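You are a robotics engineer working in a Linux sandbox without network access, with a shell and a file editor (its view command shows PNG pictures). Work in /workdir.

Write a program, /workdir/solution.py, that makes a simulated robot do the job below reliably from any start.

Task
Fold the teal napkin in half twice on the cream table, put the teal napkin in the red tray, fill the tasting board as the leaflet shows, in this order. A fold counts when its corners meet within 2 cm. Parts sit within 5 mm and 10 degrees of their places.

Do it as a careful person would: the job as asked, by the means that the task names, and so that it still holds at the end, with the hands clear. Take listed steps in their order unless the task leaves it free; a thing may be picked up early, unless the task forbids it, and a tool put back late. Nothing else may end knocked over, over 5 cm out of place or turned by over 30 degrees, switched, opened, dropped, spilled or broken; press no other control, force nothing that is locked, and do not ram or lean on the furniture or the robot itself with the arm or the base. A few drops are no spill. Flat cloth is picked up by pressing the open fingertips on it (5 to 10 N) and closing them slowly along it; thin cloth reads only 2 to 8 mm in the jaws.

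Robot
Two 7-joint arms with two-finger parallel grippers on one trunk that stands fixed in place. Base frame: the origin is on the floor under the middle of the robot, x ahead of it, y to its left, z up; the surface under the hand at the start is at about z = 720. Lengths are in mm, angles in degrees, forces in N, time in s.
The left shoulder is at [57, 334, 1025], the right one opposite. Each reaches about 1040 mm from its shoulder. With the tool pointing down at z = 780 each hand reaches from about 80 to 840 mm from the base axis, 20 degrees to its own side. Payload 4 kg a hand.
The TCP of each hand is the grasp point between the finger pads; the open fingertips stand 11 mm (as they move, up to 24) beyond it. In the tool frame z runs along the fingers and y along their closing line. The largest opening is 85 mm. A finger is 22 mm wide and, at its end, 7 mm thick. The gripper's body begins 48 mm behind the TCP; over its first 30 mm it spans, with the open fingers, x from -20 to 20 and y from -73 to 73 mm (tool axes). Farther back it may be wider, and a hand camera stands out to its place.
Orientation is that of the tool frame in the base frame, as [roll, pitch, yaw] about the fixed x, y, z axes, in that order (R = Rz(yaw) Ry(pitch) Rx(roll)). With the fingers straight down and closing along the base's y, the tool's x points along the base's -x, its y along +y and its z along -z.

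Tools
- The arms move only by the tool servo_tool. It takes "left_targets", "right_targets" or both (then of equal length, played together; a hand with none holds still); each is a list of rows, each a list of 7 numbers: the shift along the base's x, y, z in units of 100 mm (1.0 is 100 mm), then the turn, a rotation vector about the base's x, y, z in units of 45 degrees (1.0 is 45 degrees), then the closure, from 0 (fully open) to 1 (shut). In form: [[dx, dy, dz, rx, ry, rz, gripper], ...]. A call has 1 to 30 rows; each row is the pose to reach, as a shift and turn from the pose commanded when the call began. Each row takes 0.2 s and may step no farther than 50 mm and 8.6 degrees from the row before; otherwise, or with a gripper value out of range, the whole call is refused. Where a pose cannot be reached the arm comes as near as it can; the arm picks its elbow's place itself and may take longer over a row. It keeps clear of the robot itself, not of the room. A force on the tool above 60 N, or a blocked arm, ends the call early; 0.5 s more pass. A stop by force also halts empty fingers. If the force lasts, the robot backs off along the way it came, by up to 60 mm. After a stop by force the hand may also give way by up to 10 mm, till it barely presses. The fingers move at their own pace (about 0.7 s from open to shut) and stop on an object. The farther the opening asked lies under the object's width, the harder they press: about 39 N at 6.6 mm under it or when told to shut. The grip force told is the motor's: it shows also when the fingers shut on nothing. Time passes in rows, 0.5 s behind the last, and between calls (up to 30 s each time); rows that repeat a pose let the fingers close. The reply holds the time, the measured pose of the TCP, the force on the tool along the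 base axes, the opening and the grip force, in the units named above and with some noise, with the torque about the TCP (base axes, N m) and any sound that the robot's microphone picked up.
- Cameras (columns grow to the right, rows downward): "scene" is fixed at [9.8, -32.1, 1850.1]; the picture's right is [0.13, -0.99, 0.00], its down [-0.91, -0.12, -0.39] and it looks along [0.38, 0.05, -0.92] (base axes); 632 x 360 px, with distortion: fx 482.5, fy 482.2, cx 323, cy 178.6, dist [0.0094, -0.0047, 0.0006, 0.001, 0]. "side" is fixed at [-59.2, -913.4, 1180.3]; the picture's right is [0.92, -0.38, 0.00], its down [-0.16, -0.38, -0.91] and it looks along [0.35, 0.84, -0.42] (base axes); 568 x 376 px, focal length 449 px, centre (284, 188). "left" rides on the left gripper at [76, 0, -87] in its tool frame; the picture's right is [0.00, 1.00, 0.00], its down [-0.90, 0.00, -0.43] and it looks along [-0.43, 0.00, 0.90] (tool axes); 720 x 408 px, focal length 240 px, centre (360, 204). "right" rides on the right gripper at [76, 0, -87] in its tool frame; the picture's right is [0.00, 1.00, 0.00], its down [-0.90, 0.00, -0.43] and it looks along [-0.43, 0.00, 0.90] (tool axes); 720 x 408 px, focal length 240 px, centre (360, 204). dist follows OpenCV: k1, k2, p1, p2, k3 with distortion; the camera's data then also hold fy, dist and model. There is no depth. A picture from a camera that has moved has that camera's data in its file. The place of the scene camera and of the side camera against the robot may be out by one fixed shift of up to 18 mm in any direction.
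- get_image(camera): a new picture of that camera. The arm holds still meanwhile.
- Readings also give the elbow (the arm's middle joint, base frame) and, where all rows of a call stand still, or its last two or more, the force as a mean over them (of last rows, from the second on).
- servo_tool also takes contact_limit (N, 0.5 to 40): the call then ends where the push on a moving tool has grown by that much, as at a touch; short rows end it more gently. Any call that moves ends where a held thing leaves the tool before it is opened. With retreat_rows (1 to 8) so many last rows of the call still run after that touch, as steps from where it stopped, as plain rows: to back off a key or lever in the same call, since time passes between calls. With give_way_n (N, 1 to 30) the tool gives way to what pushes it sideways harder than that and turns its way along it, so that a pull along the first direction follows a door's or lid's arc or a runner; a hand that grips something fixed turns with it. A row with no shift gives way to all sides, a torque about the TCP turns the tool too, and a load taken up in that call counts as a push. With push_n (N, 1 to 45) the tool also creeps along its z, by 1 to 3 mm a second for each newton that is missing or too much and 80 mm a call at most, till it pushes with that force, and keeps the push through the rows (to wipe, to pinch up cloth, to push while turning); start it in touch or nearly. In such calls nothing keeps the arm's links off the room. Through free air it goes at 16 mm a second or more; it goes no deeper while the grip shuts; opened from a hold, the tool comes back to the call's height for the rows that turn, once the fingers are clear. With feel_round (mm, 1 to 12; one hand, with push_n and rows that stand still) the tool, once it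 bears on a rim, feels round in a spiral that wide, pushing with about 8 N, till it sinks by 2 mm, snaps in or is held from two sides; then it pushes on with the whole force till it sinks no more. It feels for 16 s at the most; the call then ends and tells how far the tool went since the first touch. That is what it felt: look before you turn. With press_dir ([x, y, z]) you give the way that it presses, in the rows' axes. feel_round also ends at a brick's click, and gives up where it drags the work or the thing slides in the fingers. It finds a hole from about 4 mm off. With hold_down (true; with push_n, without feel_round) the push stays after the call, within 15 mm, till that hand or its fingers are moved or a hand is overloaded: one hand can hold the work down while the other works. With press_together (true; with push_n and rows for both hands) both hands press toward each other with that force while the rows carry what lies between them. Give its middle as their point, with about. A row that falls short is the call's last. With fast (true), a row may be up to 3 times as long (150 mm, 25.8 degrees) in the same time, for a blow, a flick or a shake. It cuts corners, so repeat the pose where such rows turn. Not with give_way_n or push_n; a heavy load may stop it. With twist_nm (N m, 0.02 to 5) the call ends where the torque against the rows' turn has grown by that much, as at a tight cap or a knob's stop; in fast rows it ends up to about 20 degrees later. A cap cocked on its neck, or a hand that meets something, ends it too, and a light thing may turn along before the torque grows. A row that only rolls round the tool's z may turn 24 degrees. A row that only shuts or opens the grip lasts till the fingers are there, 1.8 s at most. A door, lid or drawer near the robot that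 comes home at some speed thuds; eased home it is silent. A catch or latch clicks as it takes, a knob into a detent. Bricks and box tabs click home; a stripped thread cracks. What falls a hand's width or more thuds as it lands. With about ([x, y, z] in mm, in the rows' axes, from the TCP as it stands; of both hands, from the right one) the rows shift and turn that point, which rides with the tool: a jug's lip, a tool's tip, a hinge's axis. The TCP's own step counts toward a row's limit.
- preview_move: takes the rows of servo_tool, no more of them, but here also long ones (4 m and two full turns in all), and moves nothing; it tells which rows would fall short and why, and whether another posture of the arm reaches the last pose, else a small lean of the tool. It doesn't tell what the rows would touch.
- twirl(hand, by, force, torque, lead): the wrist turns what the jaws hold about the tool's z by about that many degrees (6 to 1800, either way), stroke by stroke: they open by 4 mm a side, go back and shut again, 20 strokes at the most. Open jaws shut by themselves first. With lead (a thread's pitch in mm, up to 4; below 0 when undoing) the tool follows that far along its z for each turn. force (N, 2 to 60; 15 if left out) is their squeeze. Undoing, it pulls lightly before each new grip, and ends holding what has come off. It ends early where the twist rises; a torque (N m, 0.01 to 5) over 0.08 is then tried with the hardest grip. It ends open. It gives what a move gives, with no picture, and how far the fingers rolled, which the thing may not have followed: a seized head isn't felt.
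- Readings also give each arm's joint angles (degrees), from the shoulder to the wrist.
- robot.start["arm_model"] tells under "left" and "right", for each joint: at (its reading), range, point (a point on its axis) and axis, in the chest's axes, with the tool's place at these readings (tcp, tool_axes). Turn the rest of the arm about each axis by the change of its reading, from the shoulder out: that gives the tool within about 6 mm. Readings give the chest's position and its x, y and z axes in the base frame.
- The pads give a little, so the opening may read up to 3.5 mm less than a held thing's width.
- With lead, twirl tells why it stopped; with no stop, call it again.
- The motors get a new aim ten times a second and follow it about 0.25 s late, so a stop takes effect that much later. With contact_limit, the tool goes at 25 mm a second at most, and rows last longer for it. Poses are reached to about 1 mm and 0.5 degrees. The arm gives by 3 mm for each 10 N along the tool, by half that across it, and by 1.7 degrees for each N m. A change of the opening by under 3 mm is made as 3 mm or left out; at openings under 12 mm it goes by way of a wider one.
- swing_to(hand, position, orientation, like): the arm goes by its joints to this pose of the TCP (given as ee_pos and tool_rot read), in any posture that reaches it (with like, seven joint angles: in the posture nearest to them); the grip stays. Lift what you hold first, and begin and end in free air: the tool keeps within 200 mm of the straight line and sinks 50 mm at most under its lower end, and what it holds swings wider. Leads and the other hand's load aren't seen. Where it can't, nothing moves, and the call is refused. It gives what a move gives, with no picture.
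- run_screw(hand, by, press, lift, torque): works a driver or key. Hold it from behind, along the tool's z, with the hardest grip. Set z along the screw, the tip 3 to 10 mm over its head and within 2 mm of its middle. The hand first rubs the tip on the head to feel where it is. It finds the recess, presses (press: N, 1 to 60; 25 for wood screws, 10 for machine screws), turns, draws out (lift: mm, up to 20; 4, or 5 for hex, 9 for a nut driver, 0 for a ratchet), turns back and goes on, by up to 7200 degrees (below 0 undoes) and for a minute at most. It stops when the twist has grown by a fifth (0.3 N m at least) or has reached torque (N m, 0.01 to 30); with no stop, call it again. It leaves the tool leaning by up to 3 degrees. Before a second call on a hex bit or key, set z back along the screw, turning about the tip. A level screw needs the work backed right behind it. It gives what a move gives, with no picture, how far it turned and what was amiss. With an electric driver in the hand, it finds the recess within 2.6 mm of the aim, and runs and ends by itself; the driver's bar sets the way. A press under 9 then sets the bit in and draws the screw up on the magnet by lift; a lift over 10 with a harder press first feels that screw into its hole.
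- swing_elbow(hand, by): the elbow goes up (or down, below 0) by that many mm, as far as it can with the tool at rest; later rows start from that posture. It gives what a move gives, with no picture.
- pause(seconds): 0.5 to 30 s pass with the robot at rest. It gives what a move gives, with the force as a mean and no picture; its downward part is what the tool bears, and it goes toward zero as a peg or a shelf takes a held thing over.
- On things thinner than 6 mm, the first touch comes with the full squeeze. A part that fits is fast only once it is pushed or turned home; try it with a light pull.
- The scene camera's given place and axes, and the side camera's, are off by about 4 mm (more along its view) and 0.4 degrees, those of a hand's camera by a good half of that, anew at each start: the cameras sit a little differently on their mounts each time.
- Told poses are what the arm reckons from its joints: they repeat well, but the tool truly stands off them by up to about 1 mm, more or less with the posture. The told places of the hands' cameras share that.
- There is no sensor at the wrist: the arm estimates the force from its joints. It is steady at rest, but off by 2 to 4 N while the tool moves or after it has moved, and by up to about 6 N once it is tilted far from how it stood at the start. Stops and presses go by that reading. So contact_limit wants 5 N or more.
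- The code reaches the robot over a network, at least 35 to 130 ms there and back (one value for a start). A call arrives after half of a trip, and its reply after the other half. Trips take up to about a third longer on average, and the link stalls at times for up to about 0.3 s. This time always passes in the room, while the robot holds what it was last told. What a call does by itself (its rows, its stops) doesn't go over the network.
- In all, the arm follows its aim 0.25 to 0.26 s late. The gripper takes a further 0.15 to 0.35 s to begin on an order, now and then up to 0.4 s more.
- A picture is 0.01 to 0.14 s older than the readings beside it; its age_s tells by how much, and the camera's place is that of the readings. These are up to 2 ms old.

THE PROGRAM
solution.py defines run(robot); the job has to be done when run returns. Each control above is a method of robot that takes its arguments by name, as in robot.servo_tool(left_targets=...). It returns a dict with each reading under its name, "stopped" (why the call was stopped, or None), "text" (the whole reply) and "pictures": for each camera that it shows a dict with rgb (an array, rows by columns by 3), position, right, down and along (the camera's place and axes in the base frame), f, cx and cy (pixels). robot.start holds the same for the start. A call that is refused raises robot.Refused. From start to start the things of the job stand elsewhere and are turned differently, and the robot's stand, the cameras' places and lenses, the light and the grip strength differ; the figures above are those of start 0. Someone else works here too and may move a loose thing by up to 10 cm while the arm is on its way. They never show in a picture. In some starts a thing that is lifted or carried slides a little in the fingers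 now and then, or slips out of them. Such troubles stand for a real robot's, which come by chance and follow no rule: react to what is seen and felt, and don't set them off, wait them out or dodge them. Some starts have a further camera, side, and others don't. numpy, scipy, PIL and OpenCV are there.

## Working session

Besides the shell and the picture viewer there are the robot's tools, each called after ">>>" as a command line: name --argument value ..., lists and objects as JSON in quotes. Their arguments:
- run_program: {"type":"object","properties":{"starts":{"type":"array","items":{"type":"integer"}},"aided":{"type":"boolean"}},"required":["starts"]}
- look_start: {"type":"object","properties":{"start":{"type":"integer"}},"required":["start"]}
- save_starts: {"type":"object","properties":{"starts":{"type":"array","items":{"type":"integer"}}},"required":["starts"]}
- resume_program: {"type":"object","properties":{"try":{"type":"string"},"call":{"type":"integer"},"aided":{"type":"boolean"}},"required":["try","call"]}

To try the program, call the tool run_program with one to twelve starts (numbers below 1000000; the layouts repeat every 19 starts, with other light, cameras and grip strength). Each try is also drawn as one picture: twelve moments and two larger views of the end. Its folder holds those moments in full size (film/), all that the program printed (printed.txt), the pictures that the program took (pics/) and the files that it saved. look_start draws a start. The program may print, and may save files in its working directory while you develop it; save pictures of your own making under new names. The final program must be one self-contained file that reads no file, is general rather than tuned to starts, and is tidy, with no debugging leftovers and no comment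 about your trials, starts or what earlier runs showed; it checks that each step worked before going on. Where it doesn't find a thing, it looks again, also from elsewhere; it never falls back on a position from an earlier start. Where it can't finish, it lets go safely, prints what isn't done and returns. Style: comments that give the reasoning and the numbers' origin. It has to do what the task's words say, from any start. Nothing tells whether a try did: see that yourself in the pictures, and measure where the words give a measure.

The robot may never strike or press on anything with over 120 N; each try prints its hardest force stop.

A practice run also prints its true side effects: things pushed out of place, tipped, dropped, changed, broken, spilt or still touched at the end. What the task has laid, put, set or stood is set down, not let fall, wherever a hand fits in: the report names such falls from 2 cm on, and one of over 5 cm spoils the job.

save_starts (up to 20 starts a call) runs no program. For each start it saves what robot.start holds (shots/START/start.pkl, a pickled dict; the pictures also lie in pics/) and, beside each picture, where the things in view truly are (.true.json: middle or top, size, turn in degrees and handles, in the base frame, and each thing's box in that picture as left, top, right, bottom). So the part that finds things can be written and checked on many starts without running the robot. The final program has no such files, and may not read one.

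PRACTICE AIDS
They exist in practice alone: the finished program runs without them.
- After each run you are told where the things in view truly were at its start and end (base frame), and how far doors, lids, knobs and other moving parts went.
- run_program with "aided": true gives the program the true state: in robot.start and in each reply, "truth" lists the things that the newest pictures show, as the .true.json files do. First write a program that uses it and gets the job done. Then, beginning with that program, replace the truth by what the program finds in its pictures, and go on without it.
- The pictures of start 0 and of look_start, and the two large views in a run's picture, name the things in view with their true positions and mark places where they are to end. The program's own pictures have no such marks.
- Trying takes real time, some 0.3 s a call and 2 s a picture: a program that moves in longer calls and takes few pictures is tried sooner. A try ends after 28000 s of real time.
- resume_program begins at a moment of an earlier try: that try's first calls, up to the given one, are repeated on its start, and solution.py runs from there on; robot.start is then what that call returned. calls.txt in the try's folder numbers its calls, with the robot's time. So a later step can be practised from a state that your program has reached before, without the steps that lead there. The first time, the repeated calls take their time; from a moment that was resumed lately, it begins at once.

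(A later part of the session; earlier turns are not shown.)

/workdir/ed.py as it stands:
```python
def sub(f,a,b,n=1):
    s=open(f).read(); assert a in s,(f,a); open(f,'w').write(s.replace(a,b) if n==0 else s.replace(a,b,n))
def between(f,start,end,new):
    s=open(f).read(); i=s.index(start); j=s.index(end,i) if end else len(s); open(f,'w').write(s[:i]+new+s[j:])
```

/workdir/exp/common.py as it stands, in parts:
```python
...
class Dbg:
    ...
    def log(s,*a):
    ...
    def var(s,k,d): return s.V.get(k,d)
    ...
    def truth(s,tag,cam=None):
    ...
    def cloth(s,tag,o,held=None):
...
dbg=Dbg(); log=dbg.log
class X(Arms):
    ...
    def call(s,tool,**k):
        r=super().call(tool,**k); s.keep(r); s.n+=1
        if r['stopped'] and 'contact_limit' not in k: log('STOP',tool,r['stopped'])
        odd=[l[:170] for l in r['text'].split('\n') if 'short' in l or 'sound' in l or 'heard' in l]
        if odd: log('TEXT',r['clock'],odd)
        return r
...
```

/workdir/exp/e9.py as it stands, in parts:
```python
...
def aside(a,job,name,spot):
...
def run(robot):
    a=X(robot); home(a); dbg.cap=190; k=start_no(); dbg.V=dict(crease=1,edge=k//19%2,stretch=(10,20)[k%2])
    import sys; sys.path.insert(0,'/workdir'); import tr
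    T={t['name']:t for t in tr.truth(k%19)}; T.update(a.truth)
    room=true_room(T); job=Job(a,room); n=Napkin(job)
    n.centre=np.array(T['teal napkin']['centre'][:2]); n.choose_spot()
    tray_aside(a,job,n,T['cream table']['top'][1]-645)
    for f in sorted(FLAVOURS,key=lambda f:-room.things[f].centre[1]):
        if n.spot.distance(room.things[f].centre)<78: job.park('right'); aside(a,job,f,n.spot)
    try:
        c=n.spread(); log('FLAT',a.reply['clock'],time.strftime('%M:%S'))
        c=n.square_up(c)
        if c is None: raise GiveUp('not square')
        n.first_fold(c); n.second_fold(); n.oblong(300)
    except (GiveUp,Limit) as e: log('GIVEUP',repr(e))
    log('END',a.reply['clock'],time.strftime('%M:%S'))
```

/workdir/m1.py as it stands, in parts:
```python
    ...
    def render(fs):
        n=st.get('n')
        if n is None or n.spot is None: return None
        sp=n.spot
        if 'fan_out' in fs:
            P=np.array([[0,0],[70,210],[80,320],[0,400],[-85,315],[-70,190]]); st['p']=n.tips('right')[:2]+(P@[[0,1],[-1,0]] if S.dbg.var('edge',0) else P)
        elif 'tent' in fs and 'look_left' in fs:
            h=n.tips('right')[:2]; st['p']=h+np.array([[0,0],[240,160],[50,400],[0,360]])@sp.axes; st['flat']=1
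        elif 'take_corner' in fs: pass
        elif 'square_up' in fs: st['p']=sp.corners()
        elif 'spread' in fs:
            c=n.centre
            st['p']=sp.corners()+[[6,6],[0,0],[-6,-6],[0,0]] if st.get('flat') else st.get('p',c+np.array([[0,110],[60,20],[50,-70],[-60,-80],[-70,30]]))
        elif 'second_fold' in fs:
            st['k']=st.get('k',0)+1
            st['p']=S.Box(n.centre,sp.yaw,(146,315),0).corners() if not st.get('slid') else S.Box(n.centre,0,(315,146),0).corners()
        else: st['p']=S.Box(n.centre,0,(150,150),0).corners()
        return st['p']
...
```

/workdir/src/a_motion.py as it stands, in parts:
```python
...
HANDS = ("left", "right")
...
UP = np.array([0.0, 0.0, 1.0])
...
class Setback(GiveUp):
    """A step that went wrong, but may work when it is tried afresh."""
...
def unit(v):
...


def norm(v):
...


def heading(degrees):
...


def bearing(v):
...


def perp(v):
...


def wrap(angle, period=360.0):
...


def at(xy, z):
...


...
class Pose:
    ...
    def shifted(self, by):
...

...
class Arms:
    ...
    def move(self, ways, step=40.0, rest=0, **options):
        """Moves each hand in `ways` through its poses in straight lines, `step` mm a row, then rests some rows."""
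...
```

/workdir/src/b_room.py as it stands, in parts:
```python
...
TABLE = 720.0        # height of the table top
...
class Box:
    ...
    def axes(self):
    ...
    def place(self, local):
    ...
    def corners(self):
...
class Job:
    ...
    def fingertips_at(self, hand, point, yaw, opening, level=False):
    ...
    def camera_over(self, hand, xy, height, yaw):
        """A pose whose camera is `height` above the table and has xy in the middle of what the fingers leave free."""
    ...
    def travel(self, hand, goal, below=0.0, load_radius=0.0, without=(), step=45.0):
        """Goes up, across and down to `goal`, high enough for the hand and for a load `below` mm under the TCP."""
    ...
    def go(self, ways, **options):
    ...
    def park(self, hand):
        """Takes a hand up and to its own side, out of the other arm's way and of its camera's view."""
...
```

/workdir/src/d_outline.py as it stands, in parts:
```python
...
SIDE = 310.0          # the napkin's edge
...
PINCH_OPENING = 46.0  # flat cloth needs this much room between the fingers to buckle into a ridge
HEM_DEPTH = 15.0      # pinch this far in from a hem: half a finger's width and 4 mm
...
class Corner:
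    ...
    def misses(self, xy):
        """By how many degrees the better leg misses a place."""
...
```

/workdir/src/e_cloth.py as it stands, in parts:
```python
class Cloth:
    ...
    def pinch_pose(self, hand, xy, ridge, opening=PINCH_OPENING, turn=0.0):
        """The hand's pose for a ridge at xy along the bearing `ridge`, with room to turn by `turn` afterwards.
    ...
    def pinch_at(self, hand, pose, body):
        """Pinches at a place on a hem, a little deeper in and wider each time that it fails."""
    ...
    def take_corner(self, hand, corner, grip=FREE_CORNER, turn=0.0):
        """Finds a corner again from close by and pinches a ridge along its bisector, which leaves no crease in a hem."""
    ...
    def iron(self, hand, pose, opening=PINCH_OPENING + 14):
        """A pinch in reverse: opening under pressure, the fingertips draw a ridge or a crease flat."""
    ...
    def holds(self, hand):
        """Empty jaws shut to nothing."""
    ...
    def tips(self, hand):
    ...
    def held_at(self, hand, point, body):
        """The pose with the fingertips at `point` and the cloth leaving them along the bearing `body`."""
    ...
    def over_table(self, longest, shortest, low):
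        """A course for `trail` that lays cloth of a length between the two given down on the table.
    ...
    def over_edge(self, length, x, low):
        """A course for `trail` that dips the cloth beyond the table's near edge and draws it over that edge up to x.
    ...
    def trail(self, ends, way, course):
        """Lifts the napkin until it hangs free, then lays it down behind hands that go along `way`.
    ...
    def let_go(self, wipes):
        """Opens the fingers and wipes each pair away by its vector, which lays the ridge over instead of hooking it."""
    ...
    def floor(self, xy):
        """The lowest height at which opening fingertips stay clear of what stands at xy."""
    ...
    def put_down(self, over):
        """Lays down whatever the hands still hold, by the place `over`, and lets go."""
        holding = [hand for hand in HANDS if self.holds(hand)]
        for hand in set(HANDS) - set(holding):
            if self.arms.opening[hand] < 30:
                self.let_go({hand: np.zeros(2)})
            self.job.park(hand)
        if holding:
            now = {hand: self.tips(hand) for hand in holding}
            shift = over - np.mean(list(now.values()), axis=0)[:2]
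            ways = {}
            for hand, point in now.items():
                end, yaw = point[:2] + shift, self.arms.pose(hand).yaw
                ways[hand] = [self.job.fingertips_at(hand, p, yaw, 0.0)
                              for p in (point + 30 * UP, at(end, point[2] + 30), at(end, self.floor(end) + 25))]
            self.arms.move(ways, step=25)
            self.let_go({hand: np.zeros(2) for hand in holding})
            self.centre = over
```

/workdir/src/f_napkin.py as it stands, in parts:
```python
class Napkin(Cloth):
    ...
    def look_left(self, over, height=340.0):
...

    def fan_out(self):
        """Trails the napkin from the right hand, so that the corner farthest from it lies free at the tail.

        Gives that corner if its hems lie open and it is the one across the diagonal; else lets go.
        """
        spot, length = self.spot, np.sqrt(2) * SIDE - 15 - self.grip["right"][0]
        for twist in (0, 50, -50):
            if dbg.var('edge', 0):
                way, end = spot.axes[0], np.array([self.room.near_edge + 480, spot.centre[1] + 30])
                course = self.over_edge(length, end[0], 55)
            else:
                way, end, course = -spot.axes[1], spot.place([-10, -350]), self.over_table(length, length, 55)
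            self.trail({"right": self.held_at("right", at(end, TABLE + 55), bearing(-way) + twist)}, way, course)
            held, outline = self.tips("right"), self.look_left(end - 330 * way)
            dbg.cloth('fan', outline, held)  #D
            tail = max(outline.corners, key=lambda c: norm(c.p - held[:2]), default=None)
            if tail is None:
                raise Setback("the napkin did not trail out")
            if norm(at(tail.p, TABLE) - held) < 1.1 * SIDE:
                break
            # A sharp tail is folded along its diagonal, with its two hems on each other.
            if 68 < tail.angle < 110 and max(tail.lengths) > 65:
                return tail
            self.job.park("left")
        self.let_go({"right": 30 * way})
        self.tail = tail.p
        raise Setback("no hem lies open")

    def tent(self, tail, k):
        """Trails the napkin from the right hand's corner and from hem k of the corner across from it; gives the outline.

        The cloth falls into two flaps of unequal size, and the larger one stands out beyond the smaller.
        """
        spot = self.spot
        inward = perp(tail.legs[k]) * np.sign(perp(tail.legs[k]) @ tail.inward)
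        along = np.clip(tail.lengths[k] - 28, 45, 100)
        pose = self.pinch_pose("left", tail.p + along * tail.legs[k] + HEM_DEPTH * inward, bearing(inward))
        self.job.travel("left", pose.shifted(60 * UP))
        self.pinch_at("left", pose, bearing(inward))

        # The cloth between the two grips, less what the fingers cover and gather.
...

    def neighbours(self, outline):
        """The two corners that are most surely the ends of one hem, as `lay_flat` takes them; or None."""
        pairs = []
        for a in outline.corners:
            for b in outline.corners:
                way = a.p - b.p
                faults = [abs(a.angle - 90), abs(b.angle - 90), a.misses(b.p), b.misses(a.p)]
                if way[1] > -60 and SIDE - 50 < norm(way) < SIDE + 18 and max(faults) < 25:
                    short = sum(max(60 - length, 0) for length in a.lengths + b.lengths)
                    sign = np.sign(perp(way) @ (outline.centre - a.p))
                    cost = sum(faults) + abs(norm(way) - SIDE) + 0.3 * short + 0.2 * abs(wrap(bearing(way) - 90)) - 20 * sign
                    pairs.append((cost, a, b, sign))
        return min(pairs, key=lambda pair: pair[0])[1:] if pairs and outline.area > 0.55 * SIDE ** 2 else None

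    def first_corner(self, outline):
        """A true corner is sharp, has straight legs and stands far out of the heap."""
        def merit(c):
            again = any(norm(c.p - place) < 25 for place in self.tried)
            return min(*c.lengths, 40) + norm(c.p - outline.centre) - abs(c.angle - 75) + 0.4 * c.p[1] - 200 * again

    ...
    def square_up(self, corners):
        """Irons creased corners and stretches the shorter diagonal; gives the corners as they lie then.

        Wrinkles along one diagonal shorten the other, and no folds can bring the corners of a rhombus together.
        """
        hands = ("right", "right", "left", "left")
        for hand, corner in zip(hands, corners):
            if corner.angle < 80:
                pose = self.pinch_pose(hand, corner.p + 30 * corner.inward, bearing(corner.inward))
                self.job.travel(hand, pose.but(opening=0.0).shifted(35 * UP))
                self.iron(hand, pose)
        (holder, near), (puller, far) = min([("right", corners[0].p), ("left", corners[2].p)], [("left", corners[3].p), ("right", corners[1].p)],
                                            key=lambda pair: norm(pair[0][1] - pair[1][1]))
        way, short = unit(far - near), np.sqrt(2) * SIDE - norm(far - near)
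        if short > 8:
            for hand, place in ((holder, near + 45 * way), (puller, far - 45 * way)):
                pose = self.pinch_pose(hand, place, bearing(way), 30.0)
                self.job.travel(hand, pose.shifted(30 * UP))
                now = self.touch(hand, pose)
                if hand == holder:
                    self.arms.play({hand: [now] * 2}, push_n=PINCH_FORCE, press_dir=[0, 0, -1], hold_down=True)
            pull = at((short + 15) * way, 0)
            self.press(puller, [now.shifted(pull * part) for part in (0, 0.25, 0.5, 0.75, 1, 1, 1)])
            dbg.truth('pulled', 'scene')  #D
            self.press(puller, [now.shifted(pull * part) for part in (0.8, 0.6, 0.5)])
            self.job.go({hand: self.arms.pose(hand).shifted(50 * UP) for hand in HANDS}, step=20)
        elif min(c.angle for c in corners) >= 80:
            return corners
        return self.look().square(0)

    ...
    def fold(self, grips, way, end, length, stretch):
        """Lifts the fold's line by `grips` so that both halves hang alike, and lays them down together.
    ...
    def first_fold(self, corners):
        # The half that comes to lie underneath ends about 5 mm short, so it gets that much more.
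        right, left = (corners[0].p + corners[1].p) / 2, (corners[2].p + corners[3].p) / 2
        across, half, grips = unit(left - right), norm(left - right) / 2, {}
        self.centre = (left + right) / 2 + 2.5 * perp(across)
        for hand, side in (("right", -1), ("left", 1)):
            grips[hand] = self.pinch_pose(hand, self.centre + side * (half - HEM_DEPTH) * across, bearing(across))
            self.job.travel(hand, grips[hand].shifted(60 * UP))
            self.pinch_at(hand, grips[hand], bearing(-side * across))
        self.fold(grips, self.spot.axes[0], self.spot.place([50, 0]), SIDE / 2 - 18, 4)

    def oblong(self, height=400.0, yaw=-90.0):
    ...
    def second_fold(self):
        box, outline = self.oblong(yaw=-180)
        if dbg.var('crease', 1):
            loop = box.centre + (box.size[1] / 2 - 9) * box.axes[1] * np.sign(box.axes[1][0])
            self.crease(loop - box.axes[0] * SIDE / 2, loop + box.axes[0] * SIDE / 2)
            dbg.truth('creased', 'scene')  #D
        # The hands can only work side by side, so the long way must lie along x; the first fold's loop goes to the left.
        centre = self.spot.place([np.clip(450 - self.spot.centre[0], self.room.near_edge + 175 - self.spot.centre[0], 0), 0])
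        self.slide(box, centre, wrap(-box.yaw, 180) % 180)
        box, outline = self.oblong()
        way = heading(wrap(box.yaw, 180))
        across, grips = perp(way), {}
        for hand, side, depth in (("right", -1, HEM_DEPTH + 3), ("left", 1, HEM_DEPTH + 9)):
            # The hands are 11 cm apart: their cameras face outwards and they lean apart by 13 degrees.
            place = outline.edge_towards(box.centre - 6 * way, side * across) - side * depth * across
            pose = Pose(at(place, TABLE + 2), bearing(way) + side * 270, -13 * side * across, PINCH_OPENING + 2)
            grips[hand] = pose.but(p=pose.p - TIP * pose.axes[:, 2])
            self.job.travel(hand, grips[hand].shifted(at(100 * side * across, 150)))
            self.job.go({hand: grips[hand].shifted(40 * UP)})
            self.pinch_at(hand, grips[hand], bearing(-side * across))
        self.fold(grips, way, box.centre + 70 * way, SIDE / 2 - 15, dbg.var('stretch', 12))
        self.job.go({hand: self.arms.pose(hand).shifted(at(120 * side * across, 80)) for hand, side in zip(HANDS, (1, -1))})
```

```bash
cd /workdir && cat > /tmp/e.py <<'E'
import sys; sys.path.insert(0,'/workdir')
from ed import *
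between('src/f_napkin.py','    def fan_out(self):','    def neighbours(self','''    def fan_out(self):
        """Trails the napkin from the right hand, so that the corner farthest from it lies free at the tail."""
        spot, length = self.spot, np.sqrt(2) * SIDE - 15 - self.grip["right"][0]
        end = self.held_at("right", at(spot.place([-10, -350]), TABLE + 55), 90)
        self.trail({"right": end}, -spot.axes[1], self.over_table(length, length, 55))
        outline = self.look_left(spot.place([-10, -30]))
        dbg.cloth('fan', outline, self.tips("right"))  #D
        return outline

    def tent(self, tail):
        """Trails the napkin from the right hand's corner and from a hem of the corner across from it.

        The cloth falls into two flaps of unequal size, and the larger one stands out beyond the smaller, with its
        corner as a single layer.
        """
        # The far hem is the better one: the larger flap then comes to lie on top.
        k = max((0, 1), key=lambda k: min(tail.lengths[k], 100) + 15 * np.sign(tail.legs[k][0] - tail.legs[1 - k][0]))
        inward = perp(tail.legs[k]) * np.sign(perp(tail.legs[k]) @ tail.inward)
        along = np.clip(tail.lengths[k] - 25, 50, 110)
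        pose = self.pinch_pose("left", tail.p + along * tail.legs[k] + HEM_DEPTH * inward, bearing(inward))
        self.job.travel("left", pose.shifted(60 * UP))
        self.pinch_at("left", pose, bearing(inward))

        # The cloth between the two grips, less what the fingers cover and gather.
        inset = self.grip["right"][0] / np.sqrt(2)
        span = np.hypot(SIDE - along - PINCH_OPENING / 2 - inset, SIDE - HEM_DEPTH - 11 - inset) - 8
        left = np.array([self.room.near_edge + 330, self.spot.centre[1] + 115])
        right, skew = left - [0, span], 30 * np.sign(perp(self.tips("right")[:2] - pose.p[:2]) @ inward)
        dbg.log('  hem', k, np.round(tail.lengths), 'span', round(span))  #D
        self.trail({"left": self.held_at("left", at(left, self.floor(left) + 12), -90 + skew),
                    "right": self.held_at("right", at(right, self.floor(right) + 12), 97)},
                   heading(0), self.over_edge(0.78 * SIDE, left[0], 18))
        self.let_go({"left": 15 * heading(0)})
        outline = self.look_left(left - [110, 110])
        dbg.cloth('tent', outline, self.tips("right"))  #D
        return outline

    def open_out(self, corner, grip):
        """Starts from one corner, lays a neighbour of it open, and trails the napkin flat by two corners."""
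        self.take_corner("right", corner, grip)
        outline, held = self.fan_out(), self.tips("right")
        tail = max(outline.corners, key=lambda c: norm(c.p - held[:2]), default=None)
        if tail is None:
            raise Setback("the napkin did not trail out")
        if norm(at(tail.p, TABLE) - held) < 1.1 * SIDE:
            self.tail = tail.p   # what the hand holds is no corner, but what hung lowest is one
            raise Setback("the first grip was not on a corner")
        # A sharp tail is folded along its diagonal, with its two hems on each other.
        if 65 < tail.angle < 115 and max(tail.lengths) > 55:
            outline, held = self.tent(tail), self.tips("right")
            tail = max(outline.corners, key=lambda c: norm(c.p - held[:2]), default=tail)
        found = [c for c in outline.corners if 0.8 * SIDE < norm(at(c.p, TABLE) - held) < 1.05 * SIDE
                 and abs(c.angle - 88) < 18 and c.misses(held) < 18 and min(c.lengths) > 40]
        if not found:
            raise Setback("no second corner shows")
        corner = min(found, key=lambda c: abs(c.angle - 90) + c.misses(held))
        sign = np.sign(perp(corner.p - held[:2]) @ corner.inward)
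        # A tail that lies clean belongs to a large flap underneath, whose face is not the one that the hand holds.
        if dbg.var('dc', 1) and self.hem_faults(tail, corner) < 25 and min(tail.lengths) > 45:
            self.let_go({"right": 20 * heading(-90)})
            self.lay_flat(tail, corner, sign)
        else:
            self.take_corner("left", corner, turn=90 - bearing(corner.p - held[:2]))
            self.lay_flat(None, None, sign)

    def lay_flat(self, left, right, sign):
        """Takes the two ends of a hem and trails the napkin onto the spot: away from the robot if sign is 1."""
        ends = {}
        if left:
            turn = wrap(90 - bearing(left.p - right.p))
            self.job.travel("left", self.job.camera_over("left", left.p + [0, 60], 300, 180))
            self.take_corner("right", right, turn=turn)
            self.take_corner("left", left, turn=turn)
        dbg.log('  flat', bool(left), sign)  #D
        for hand, side in zip(HANDS, (1, -1)):
            # Each ridge shortens the hem between the hands by about a sixth of the opening that gathered it.
            (depth, opening), outward = self.grip[hand], np.array([sign, side])
            end = self.spot.place(outward * (SIDE / 2 - depth / np.sqrt(2) - np.array([0, opening / 6])))
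            ends[hand] = self.held_at(hand, at(end, TABLE + 10), bearing(-outward))
        length = SIDE - 22
        course = self.over_edge(length, end[0], 10) if sign > 0 else self.over_table(length, length, 10)
        self.trail(ends, sign * self.spot.axes[0], course)
        dbg.truth('trailed', 'scene')  #D
        for hand, pose in ends.items():
            self.iron(hand, pose.shifted(-8 * UP))

    @staticmethod
    def hem_faults(a, b):
        """How far, in degrees and millimetres, two corners are from being the ends of one open hem."""
        length = norm(a.p - b.p)
        return abs(a.angle - 90) + abs(b.angle - 90) + a.misses(b.p) + b.misses(a.p) + max(abs(length - SIDE + 5) - 10, 0)

''')
between('src/f_napkin.py','                way = a.p - b.p\n','        return min(pairs','''                way = a.p - b.p
                if way[1] > -60 and self.hem_faults(a, b) < 60:
                    short = sum(max(60 - length, 0) for length in a.lengths + b.lengths)
                    sign = np.sign(perp(way) @ (outline.centre - a.p))
                    cost = self.hem_faults(a, b) + 0.3 * short + 0.2 * abs(wrap(bearing(way) - 90)) - 15 * sign
                    pairs.append((cost, a, b, sign))
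''')
sub('src/f_napkin.py','- abs(c.angle - 75) + 0.4 * c.p[1] - 200 * again','- abs(c.angle - usual) + 0.4 * c.p[1] - 200 * again')
sub('src/f_napkin.py','''        def merit(c):
''','''        usual = 75 if outline.area < 0.3 * SIDE ** 2 else 88   # in a heap the corners are arched and look sharper

        def merit(c):
''')
between('src/f_napkin.py','        (holder, near), (puller, far) = min','            for hand, place in ((holder','''        shorter, longer = sorted([[("right", corners[0].p), ("left", corners[2].p)], [("left", corners[3].p), ("right", corners[1].p)]],
                                 key=lambda pair: norm(pair[0][1] - pair[1][1]))
        (holder, near), (puller, far) = shorter
        way, short = unit(far - near), norm(longer[0][1] - longer[1][1]) - norm(far - near)
        if short > 9:
''')
sub('src/f_napkin.py','(short + 15)','(short + 12)')
sub('src/f_napkin.py','self.job.go({hand: self.arms.pose(hand).shifted(50 * UP) for hand in HANDS}, step=20)','self.arms.move({hand: self.arms.pose(hand).shifted(40 * UP) for hand in HANDS}, step=20)')
sub('src/f_napkin.py','''            self.pinch_at(hand, grips[hand], bearing(-side * across))
        self.fold(grips, self.spot''','''            self.pinch_at(hand, grips[hand], bearing(-side * across))
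            dbg.truth('pinched', hand)  #D
        self.fold(grips, self.spot''')
sub('src/f_napkin.py','''            self.pinch_at(hand, grips[hand], bearing(-side * across))
        self.fold(grips, way''','''            self.pinch_at(hand, grips[hand], bearing(-side * across))
            dbg.truth('pinched', hand)  #D
        self.fold(grips, way''')
sub('src/f_napkin.py','("right", -1, HEM_DEPTH + 3)','("right", -1, HEM_DEPTH + 11)')
between('src/e_cloth.py','        if holding:\n','            self.let_go({hand: np.zeros(2) for hand in holding})','''        if holding:
            now = {hand: self.tips(hand) for hand in holding}
            if max(point[2] for point in now.values()) > TABLE + 70:
                shift, ways = over - np.mean(list(now.values()), axis=0)[:2], {}
                for hand, point in now.items():
                    end, yaw = point[:2] + shift, self.arms.pose(hand).yaw
                    ways[hand] = [self.job.fingertips_at(hand, p, yaw, 0.0)
                                  for p in (point + 30 * UP, at(end, point[2] + 30), at(end, self.floor(end) + 25))]
                self.arms.move(ways, step=25)
                self.centre = over
''')
sub('src/e_cloth.py','''for hand in holding})
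            self.centre = over''','''for hand in holding})''')
sub('src/e_cloth.py','"""Lays down whatever the hands still hold, by the place `over`, and lets go."""','"""Lets go of whatever the hands still hold; if it hangs, they first lay it down by the place `over`."""')
sub('exp/e9.py',"dict(crease=1,edge=k//19%2,stretch=(10,20)[k%2])","dict(crease=1,dc=k//19%2,stretch=(4,14)[k%2])")
sub('exp/e9.py',"job.park('right'); aside(a,job,f,n.spot)","job.park('right'); aside(a,job,f,n.spot)")
sub('exp/common.py',"        odd=[l[:170]","        odd=[l[:170]+str([np.round(r[h+'_elbow']).tolist() for h in HANDS])")
E
python3 /tmp/e.py && sed -i "s/h+np.array(\[\[0,0\],\[240,160\],\[50,400\],\[0,360\]\])/h+np.array([[0,0],[-234,200],[-40,430],[0,390]])/" m1.py && ./build.sh common e9 && python3 m1.py 0 19 1 20 12 33 17 36 8 9
```

```text
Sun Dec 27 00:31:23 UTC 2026
start 0
    ROOM right -12 
    ROOM right -12 tray_aside
   ['spot [ 450. -155.]', 'FLAT 122.8 31:25', 'END 262.2 31:26']
start 0
    ROOM right -12 
    ROOM right -12 tray_aside
   ['spot [ 450. -155.]', 'FLAT 135.0 31:27', 'END 274.4 31:28']
start 1
    ROOM left -4 aside
    ROOM left -3 
   ['spot [ 525. -175.]', 'SETBACK no hand can get at the napkin there', 'SETBACK no hand can get at the napkin there', 'SETBACK no hand can get at the napkin there', 'SETBACK no hand can get at the napkin there', 'GIVEUP Limit()', 'END 214.0 31:30']
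start 1
    ROOM left -4 aside
    ROOM left -3 
   ['spot [ 525. -175.]', 'SETBACK no hand can get at the napkin there', 'SETBACK no hand can get at the napkin there', 'SETBACK no hand can get at the napkin there', 'SETBACK no hand can get at the napkin there', 'GIVEUP Limit()', 'END 214.0 31:32']
start 12
    ROOM right -12 
    ROOM right -12 tray_aside
   ['spot [450. -55.]', 'FLAT 118.6 31:33', 'END 256.6 31:34']
start 14
   ['spot [ 450. -135.]', 'FLAT 121.4 31:35', 'END 260.6 31:36']
start 17
    ROOM right -12 
    ROOM right -12 tray_aside
    ROOM left -4 aside
    ROOM left -3 
   ['spot [ 525. -170.]', 'SETBACK no hand can get at the napkin there', 'SETBACK no hand can get at the napkin there', 'SETBACK no hand can get at the napkin there', 'SETBACK no hand can get at the napkin there', 'GIVEUP Limit()', 'END 210.6 31:38']
start 17
    ROOM right -12 
    ROOM right -12 tray_aside
    ROOM left -4 aside
    ROOM left -3 
   ['spot [ 525. -170.]', 'SETBACK no hand can get at the napkin there', 'SETBACK no hand can get at the napkin there', 'SETBACK no hand can get at the napkin there', 'SETBACK no hand can get at the napkin there', 'GIVEUP Limit()', 'END 210.6 31:39']
start 8
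    ROOM right -12 
    ROOM right -12 tray_aside
   ['spot [ 450. -185.]', 'FLAT 119.2 31:40', 'END 258.4 31:41']
start 9
    ROOM right -12 
    ROOM right -12 tray_aside
    ROOM left -4 aside
    ROOM left -3 
   ['spot [525. -70.]', 'FLAT 136.0 31:43', 'END 274.4 31:44']
```

```bash
cd /workdir && ls && wc -l src/*.py exp/*.py && cat build.sh && cat src/a_motion.py
```

```text
__pycache__
build.sh
crop.py
ed.py
exp
geo.py
ld.py
lg.sh
m1.py
mock.py
mont.py
pics
q
runs
shots
solution.py
spots.py
src
start0
tr.py
tv.py
view
  277 src/a_motion.py
  157 src/b_room.py
  111 src/d_outline.py
  198 src/e_cloth.py
  285 src/f_napkin.py
   56 exp/common.py
   23 exp/e1.py
   45 exp/e2.py
    7 exp/e3.py
    7 exp/e4.py
   28 exp/e5.py
   20 exp/e6.py
   46 exp/e7.py
   32 exp/e8.py
   49 exp/e9.py
   59 exp/lib.py
   15 exp/p1.py
   32 exp/q.py
   10 exp/r1.py
  126 exp/rel.py
 1583 total
#!/bin/bash
cd /workdir; cat src/*.py > solution.py; for f in "$@"; do cat exp/$f.py >> solution.py; done; python3 -m py_compile solution.py; date
from functools import cached_property

import cv2
import numpy as np
from scipy import ndimage, optimize
from scipy.spatial.transform import Rotation

HANDS = ("left", "right")
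OTHER = {"left": "right", "right": "left"}
UP = np.array([0.0, 0.0, 1.0])
FULL_OPEN = 85.0


class GiveUp(Exception):
    """A step that cannot be finished; the message says why."""


class Setback(GiveUp):
    """A step that went wrong, but may work when it is tried afresh."""


# ---------------------------------------------------------------- geometry

def unit(v):
    v = np.asarray(v, float)
    return v / max(np.linalg.norm(v), 1e-9)


def norm(v):
    return float(np.linalg.norm(v))


def heading(degrees):
    return np.array([np.cos(np.radians(degrees)), np.sin(np.radians(degrees))])


def bearing(v):
    return float(np.degrees(np.arctan2(v[1], v[0])))


def perp(v):
    return np.array([-v[1], v[0]])


def wrap(angle, period=360.0):
    return (angle + period / 2) % period - period / 2


def at(xy, z):
    return np.array([xy[0], xy[1], z], float)


def tip_reach(opening):
    """How far the fingertips stand beyond the TCP: 11 mm open, 24 mm shut, on the arc of a 57 mm link."""
    return np.sqrt(57.15 ** 2 - (opening / 2 - 5.5) ** 2) - 32.55


# ------------------------------------------------------------------ motion

class Pose:
    """A hand's aim: TCP, yaw about the vertical, lean and jaw opening.

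    At yaw 0 the fingers point down and close along y, and the hand camera looks along +x. The yaw is not wrapped,
    since the last joint is not endless. `lean` is the level direction in which the fingers point, times the
    degrees by which they do so.
    """

    def __init__(self, p, yaw, lean=(0.0, 0.0), opening=FULL_OPEN):
        self.p, self.yaw, self.opening = np.array(p, float), float(yaw), float(opening)
        self.lean = np.array(lean, float)

    def but(self, **changes):
        return Pose(**{**vars(self), **changes})

    def shifted(self, by):
        return self.but(p=self.p + by)

    def towards(self, other, t):
        return Pose(**{k: v + t * (getattr(other, k) - v) for k, v in vars(self).items()})

    @property
    def axes(self):
        tilt = Rotation.from_rotvec([self.lean[1], -self.lean[0], 0.0], degrees=True)
        return (tilt * Rotation.from_euler("z", self.yaw, degrees=True)).as_matrix() @ np.diag([-1.0, 1.0, -1.0])


class Arms:
    """The robot's tools in terms of absolute poses."""

    SHOULDER = {"left": np.array([57.0, 334.0, 1025.0]), "right": np.array([57.0, -334.0, 1025.0])}
    WRIST_BACK = 310.0    # TCP to wrist joint, from the arm model
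    WRIST_RANGE = (280.0, 715.0)   # shoulder to wrist joint: 260 mm folded up and 734 mm stretched, less margins

    def __init__(self, robot):
        self.robot, self.reply = robot, robot.start
        self.yaw, self.opening = {}, {}
        for hand in HANDS:
            self.unwrap_yaw(hand)
            self.opening[hand] = min(self.width(hand), FULL_OPEN) if self.squeeze(hand) < 10 else 0.0

    def width(self, hand):
        return self.reply[hand + "_grip_width"]

    def squeeze(self, hand):
        return self.reply[hand + "_finger_force"]

    def force(self, hand):
        return np.array(self.reply.get(hand + "_mean force", self.reply[hand + "_wrist_force"]), float)

    def pose(self, hand):
        """The measured pose, with the opening that was last asked for."""
        axes = Rotation.from_euler("xyz", self.reply[hand + "_tool_rot"], degrees=True).as_matrix()
        lean = unit(axes[:2, 2]) * np.degrees(np.arccos(np.clip(-axes[2, 2], -1, 1)))
        turn = Pose(np.zeros(3), 0.0, lean).axes.T @ axes
        yaw = self.yaw[hand] + wrap(-bearing(turn[:2, 0]) - self.yaw[hand])
        return Pose(self.reply[hand + "_ee_pos"], yaw, lean, self.opening[hand])

    def overreach(self, hand, pose):
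        """The vector by which the wrist would have to lie beyond its range."""
        arm = pose.p - self.WRIST_BACK * pose.axes[:, 2] - self.SHOULDER[hand]
        return unit(arm) * (norm(arm) - np.clip(norm(arm), *self.WRIST_RANGE))

    def reaches(self, hand, pose):
        return not self.overreach(hand, pose).any()

    def middle_yaw(self, hand, place):
        """The yaw at which the last joint is in the middle of its range: the camera then faces the shoulder."""
        return bearing(place[:2] - self.SHOULDER[hand][:2]) + (180.0 if hand == "left" else -180.0)

    def unwrap_yaw(self, hand):
        joint = self.reply[hand + "_joint angles"][6]
        middle = self.middle_yaw(hand, np.array(self.reply[hand + "_ee_pos"]))
        self.yaw[hand] = middle - joint if hand == "left" else middle + joint

    def allowed_yaw(self, hand, place, yaw, period=360.0, near=None):
        """Of the yaws that equal `yaw` up to `period`, the one nearest to `near` that the last joint has room for."""
        middle = self.middle_yaw(hand, place)
        near = self.yaw[hand] if near is None else near
        options = middle + wrap(yaw - middle, period) + period * np.arange(-180 // period - 1, 180 // period + 2)
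        return float(min(options, key=lambda y: abs(y - near) + 100 * max(abs(y - middle) - 160, 0)))

    def call(self, tool, **arguments):
        self.reply = getattr(self.robot, tool)(**arguments)
        return self.reply

    def picture(self, camera):
        picture = self.robot.get_image(camera=camera)["pictures"][camera]
        return View(picture, self.width(camera) if camera in HANDS else None)

    def play(self, rows, **options):
        """Plays one pose per row for each hand in `rows`; returns why it was stopped, or None."""
        base = {hand: self.pose(hand) for hand in rows}
        count = len(next(iter(rows.values())))
        first = 0
        while first < count:
            # A call takes 30 rows, and its turns must stay under half a revolution to be unambiguous.
            last = first + 1
            while last < min(first + 30, count) and all(abs(rows[h][last].yaw - base[h].yaw) < 150 for h in rows):
                last += 1
            targets = {}
            for hand, poses in rows.items():
                targets[hand + "_targets"] = [self._row(base[hand], pose) for pose in poses[first:last]]
                base[hand] = poses[last - 1]
                self.yaw[hand], self.opening[hand] = base[hand].yaw, base[hand].opening
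            stopped = self.call("servo_tool", **targets, **options)["stopped"]
            if stopped:
                return stopped
            if not options and any(norm(self.pose(hand).p - base[hand].p) > 12 for hand in rows):
                return "the arm fell short of its aim"
            first = last
        return None

    @staticmethod
    def _row(base, pose):
        turn = Rotation.from_matrix(pose.axes @ base.axes.T).as_rotvec(degrees=True)
        closure = np.clip(1 - pose.opening / FULL_OPEN, 0, 1)
        return [float(v) for v in (*(pose.p - base.p) / 100, *turn / 45, closure)]

    def move(self, ways, step=40.0, rest=0, **options):
        """Moves each hand in `ways` through its poses in straight lines, `step` mm a row, then rests some rows."""
        ways = {hand: way if isinstance(way, list) else [way] for hand, way in ways.items()}
        now = {hand: self.pose(hand) for hand in ways}
        rows = {hand: [] for hand in ways}
        for goals in zip(*ways.values()):
            goals = dict(zip(ways, goals))
            count = 1
            for hand, goal in goals.items():
                turn = np.hypot(goal.yaw - now[hand].yaw, norm(goal.lean - now[hand].lean))
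                count = max(count, int(np.ceil(norm(goal.p - now[hand].p) / step)), int(np.ceil(turn / 7.5)))
            for hand, goal in goals.items():
                rows[hand] += [now[hand].towards(goal, (i + 1) / count) for i in range(count)]
            now = goals
        return self.play({hand: poses + poses[-1:] * rest for hand, poses in rows.items()}, **options)


# ------------------------------------------------------------------ vision

class View:
    """A picture with its camera: goes between pixels and places in the base frame."""

    def __init__(self, picture, opening=None):
        self.rgb, self.opening = np.asarray(picture["rgb"], np.uint8), opening
        self.position = np.array(picture["position"], float)
        self.axes = np.array([picture["right"], picture["down"], picture["along"]], float)
        self.matrix = np.array([[picture["f"], 0, picture["cx"]],
                                [0, picture.get("fy", picture["f"]), picture["cy"]], [0, 0, 1]], float)
        # cx and cy count from the picture's corner, array indices from the middle of the first pixel.
        self.matrix[:2, 2] -= 0.5
        self.dist = np.array(picture.get("dist", np.zeros(5)), float)

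    def pixels(self, points):
        local = (np.asarray(points, float) - self.position) @ self.axes.T
        depth = np.maximum(local[..., 2], 1e-3)
        x, y = np.clip(local[..., 0] / depth, -3, 3), np.clip(local[..., 1] / depth, -3, 3)
        k1, k2, p1, p2, k3 = self.dist
        r2 = x * x + y * y
        radial = 1 + r2 * (k1 + r2 * (k2 + r2 * k3))
        x, y = x * radial + 2 * p1 * x * y + p2 * (r2 + 2 * x * x), y * radial + p1 * (r2 + 2 * y * y) + 2 * p2 * x * y
        return np.stack([self.matrix[0, 2] + self.matrix[0, 0] * x, self.matrix[1, 2] + self.matrix[1, 1] * y], -1)

    def rays(self, pixels):
        pixels = np.asarray(pixels, float)
        flat = cv2.undistortPoints(pixels.reshape(-1, 1, 2), self.matrix, self.dist).reshape(pixels.shape)
        return np.concatenate([flat, np.ones_like(flat[..., :1])], -1) @ self.axes

    def on_plane(self, pixels, z):
        """The x and y at which the pixels' rays meet the level plane at height z."""
        rays = self.rays(pixels)
        return self.position[:2] + rays[..., :2] * ((z - self.position[2]) / np.minimum(rays[..., 2:], -1e-3))

    def sample(self, points, image=None):
        """The picture (or an image of its size) at an array of places; 0 outside it."""
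        where = self.pixels(points).astype(np.float32)
        return cv2.remap(self.rgb if image is None else image, where[..., 0], where[..., 1], cv2.INTER_LINEAR)

    @cached_property
    def clear(self):
        """1 where the picture shows the room, 0 where a hand camera sees its own fingers."""
        rows, columns = np.indices(self.rgb.shape[:2])
        if self.opening is None:
            return np.ones(rows.shape, np.float32)
        # The fingertips are 120 mm from the lens, so 2 px to the mm; their links slope away down the picture.
        aside = np.abs(columns - self.matrix[0, 2]) - self.opening
        tips = 222 + 15 * (self.opening / FULL_OPEN) ** 3
        fingers = (aside > -10) & (rows > tips + 0.5 * np.maximum(aside - 45, 0))
        return (~fingers & (rows < 365)).astype(np.float32)

    @cached_property
    def logs(self):
        """Log of red, green and blue: differences of these do not change with the brightness."""
        return np.log(cv2.GaussianBlur(self.rgb.astype(np.float32), (0, 0), 0.7) + 8)

    @cached_property
    def tint(self):
        """`logs` less those of the table, which takes out the light's and the camera's colour cast."""
        logs = self.logs[::6, ::6]
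        places = self.on_plane(6.0 * np.moveaxis(np.indices(logs.shape[:2])[::-1], 0, -1), TABLE)
        red, blue = logs[..., 0] - logs[..., 1], logs[..., 2] - logs[..., 1]
        cream = (self.clear[::6, ::6] > 0) & (logs[..., 1] > np.log(70)) & (np.abs(red - 0.08) < 0.2) & (blue > -0.55)
        cream &= (np.abs(places[..., 0] - 540) < 270) & (np.abs(places[..., 1]) < 550)
        return self.logs - (np.median(logs[cream], axis=0) if cream.sum() > 30 else np.float32([5.25, 5.2, 5.0]))

    @cached_property
    def teal(self):
        """About 0.85 on teal things and 0.25 in their sheen; 0.1 on grey ones, 0 on the table."""
        return self.tint @ np.array([-1, 0.5, 0.5], np.float32)

    def covered_by(self, box, slanted=False):
        """The pixels that a box takes up; a slanted one is a wedge that rises along its first axis."""
        foot = box.corners()
        points = [at(p, TABLE) for p in foot] + [at(p, TABLE + box.height) for p in (foot[1:3] if slanted else foot)]
        points = np.array([a + t * (b - a) for a in points for b in points for t in np.linspace(0, 0.5, 6)])
        points = points[(points - self.position) @ self.axes[2] > 20]
        mask = np.zeros(self.rgb.shape[:2], np.uint8)
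        if len(points) > 2:
            cv2.fillConvexPoly(mask, cv2.convexHull(self.pixels(points).astype(np.int32)), 1)
        return mask > 0
```

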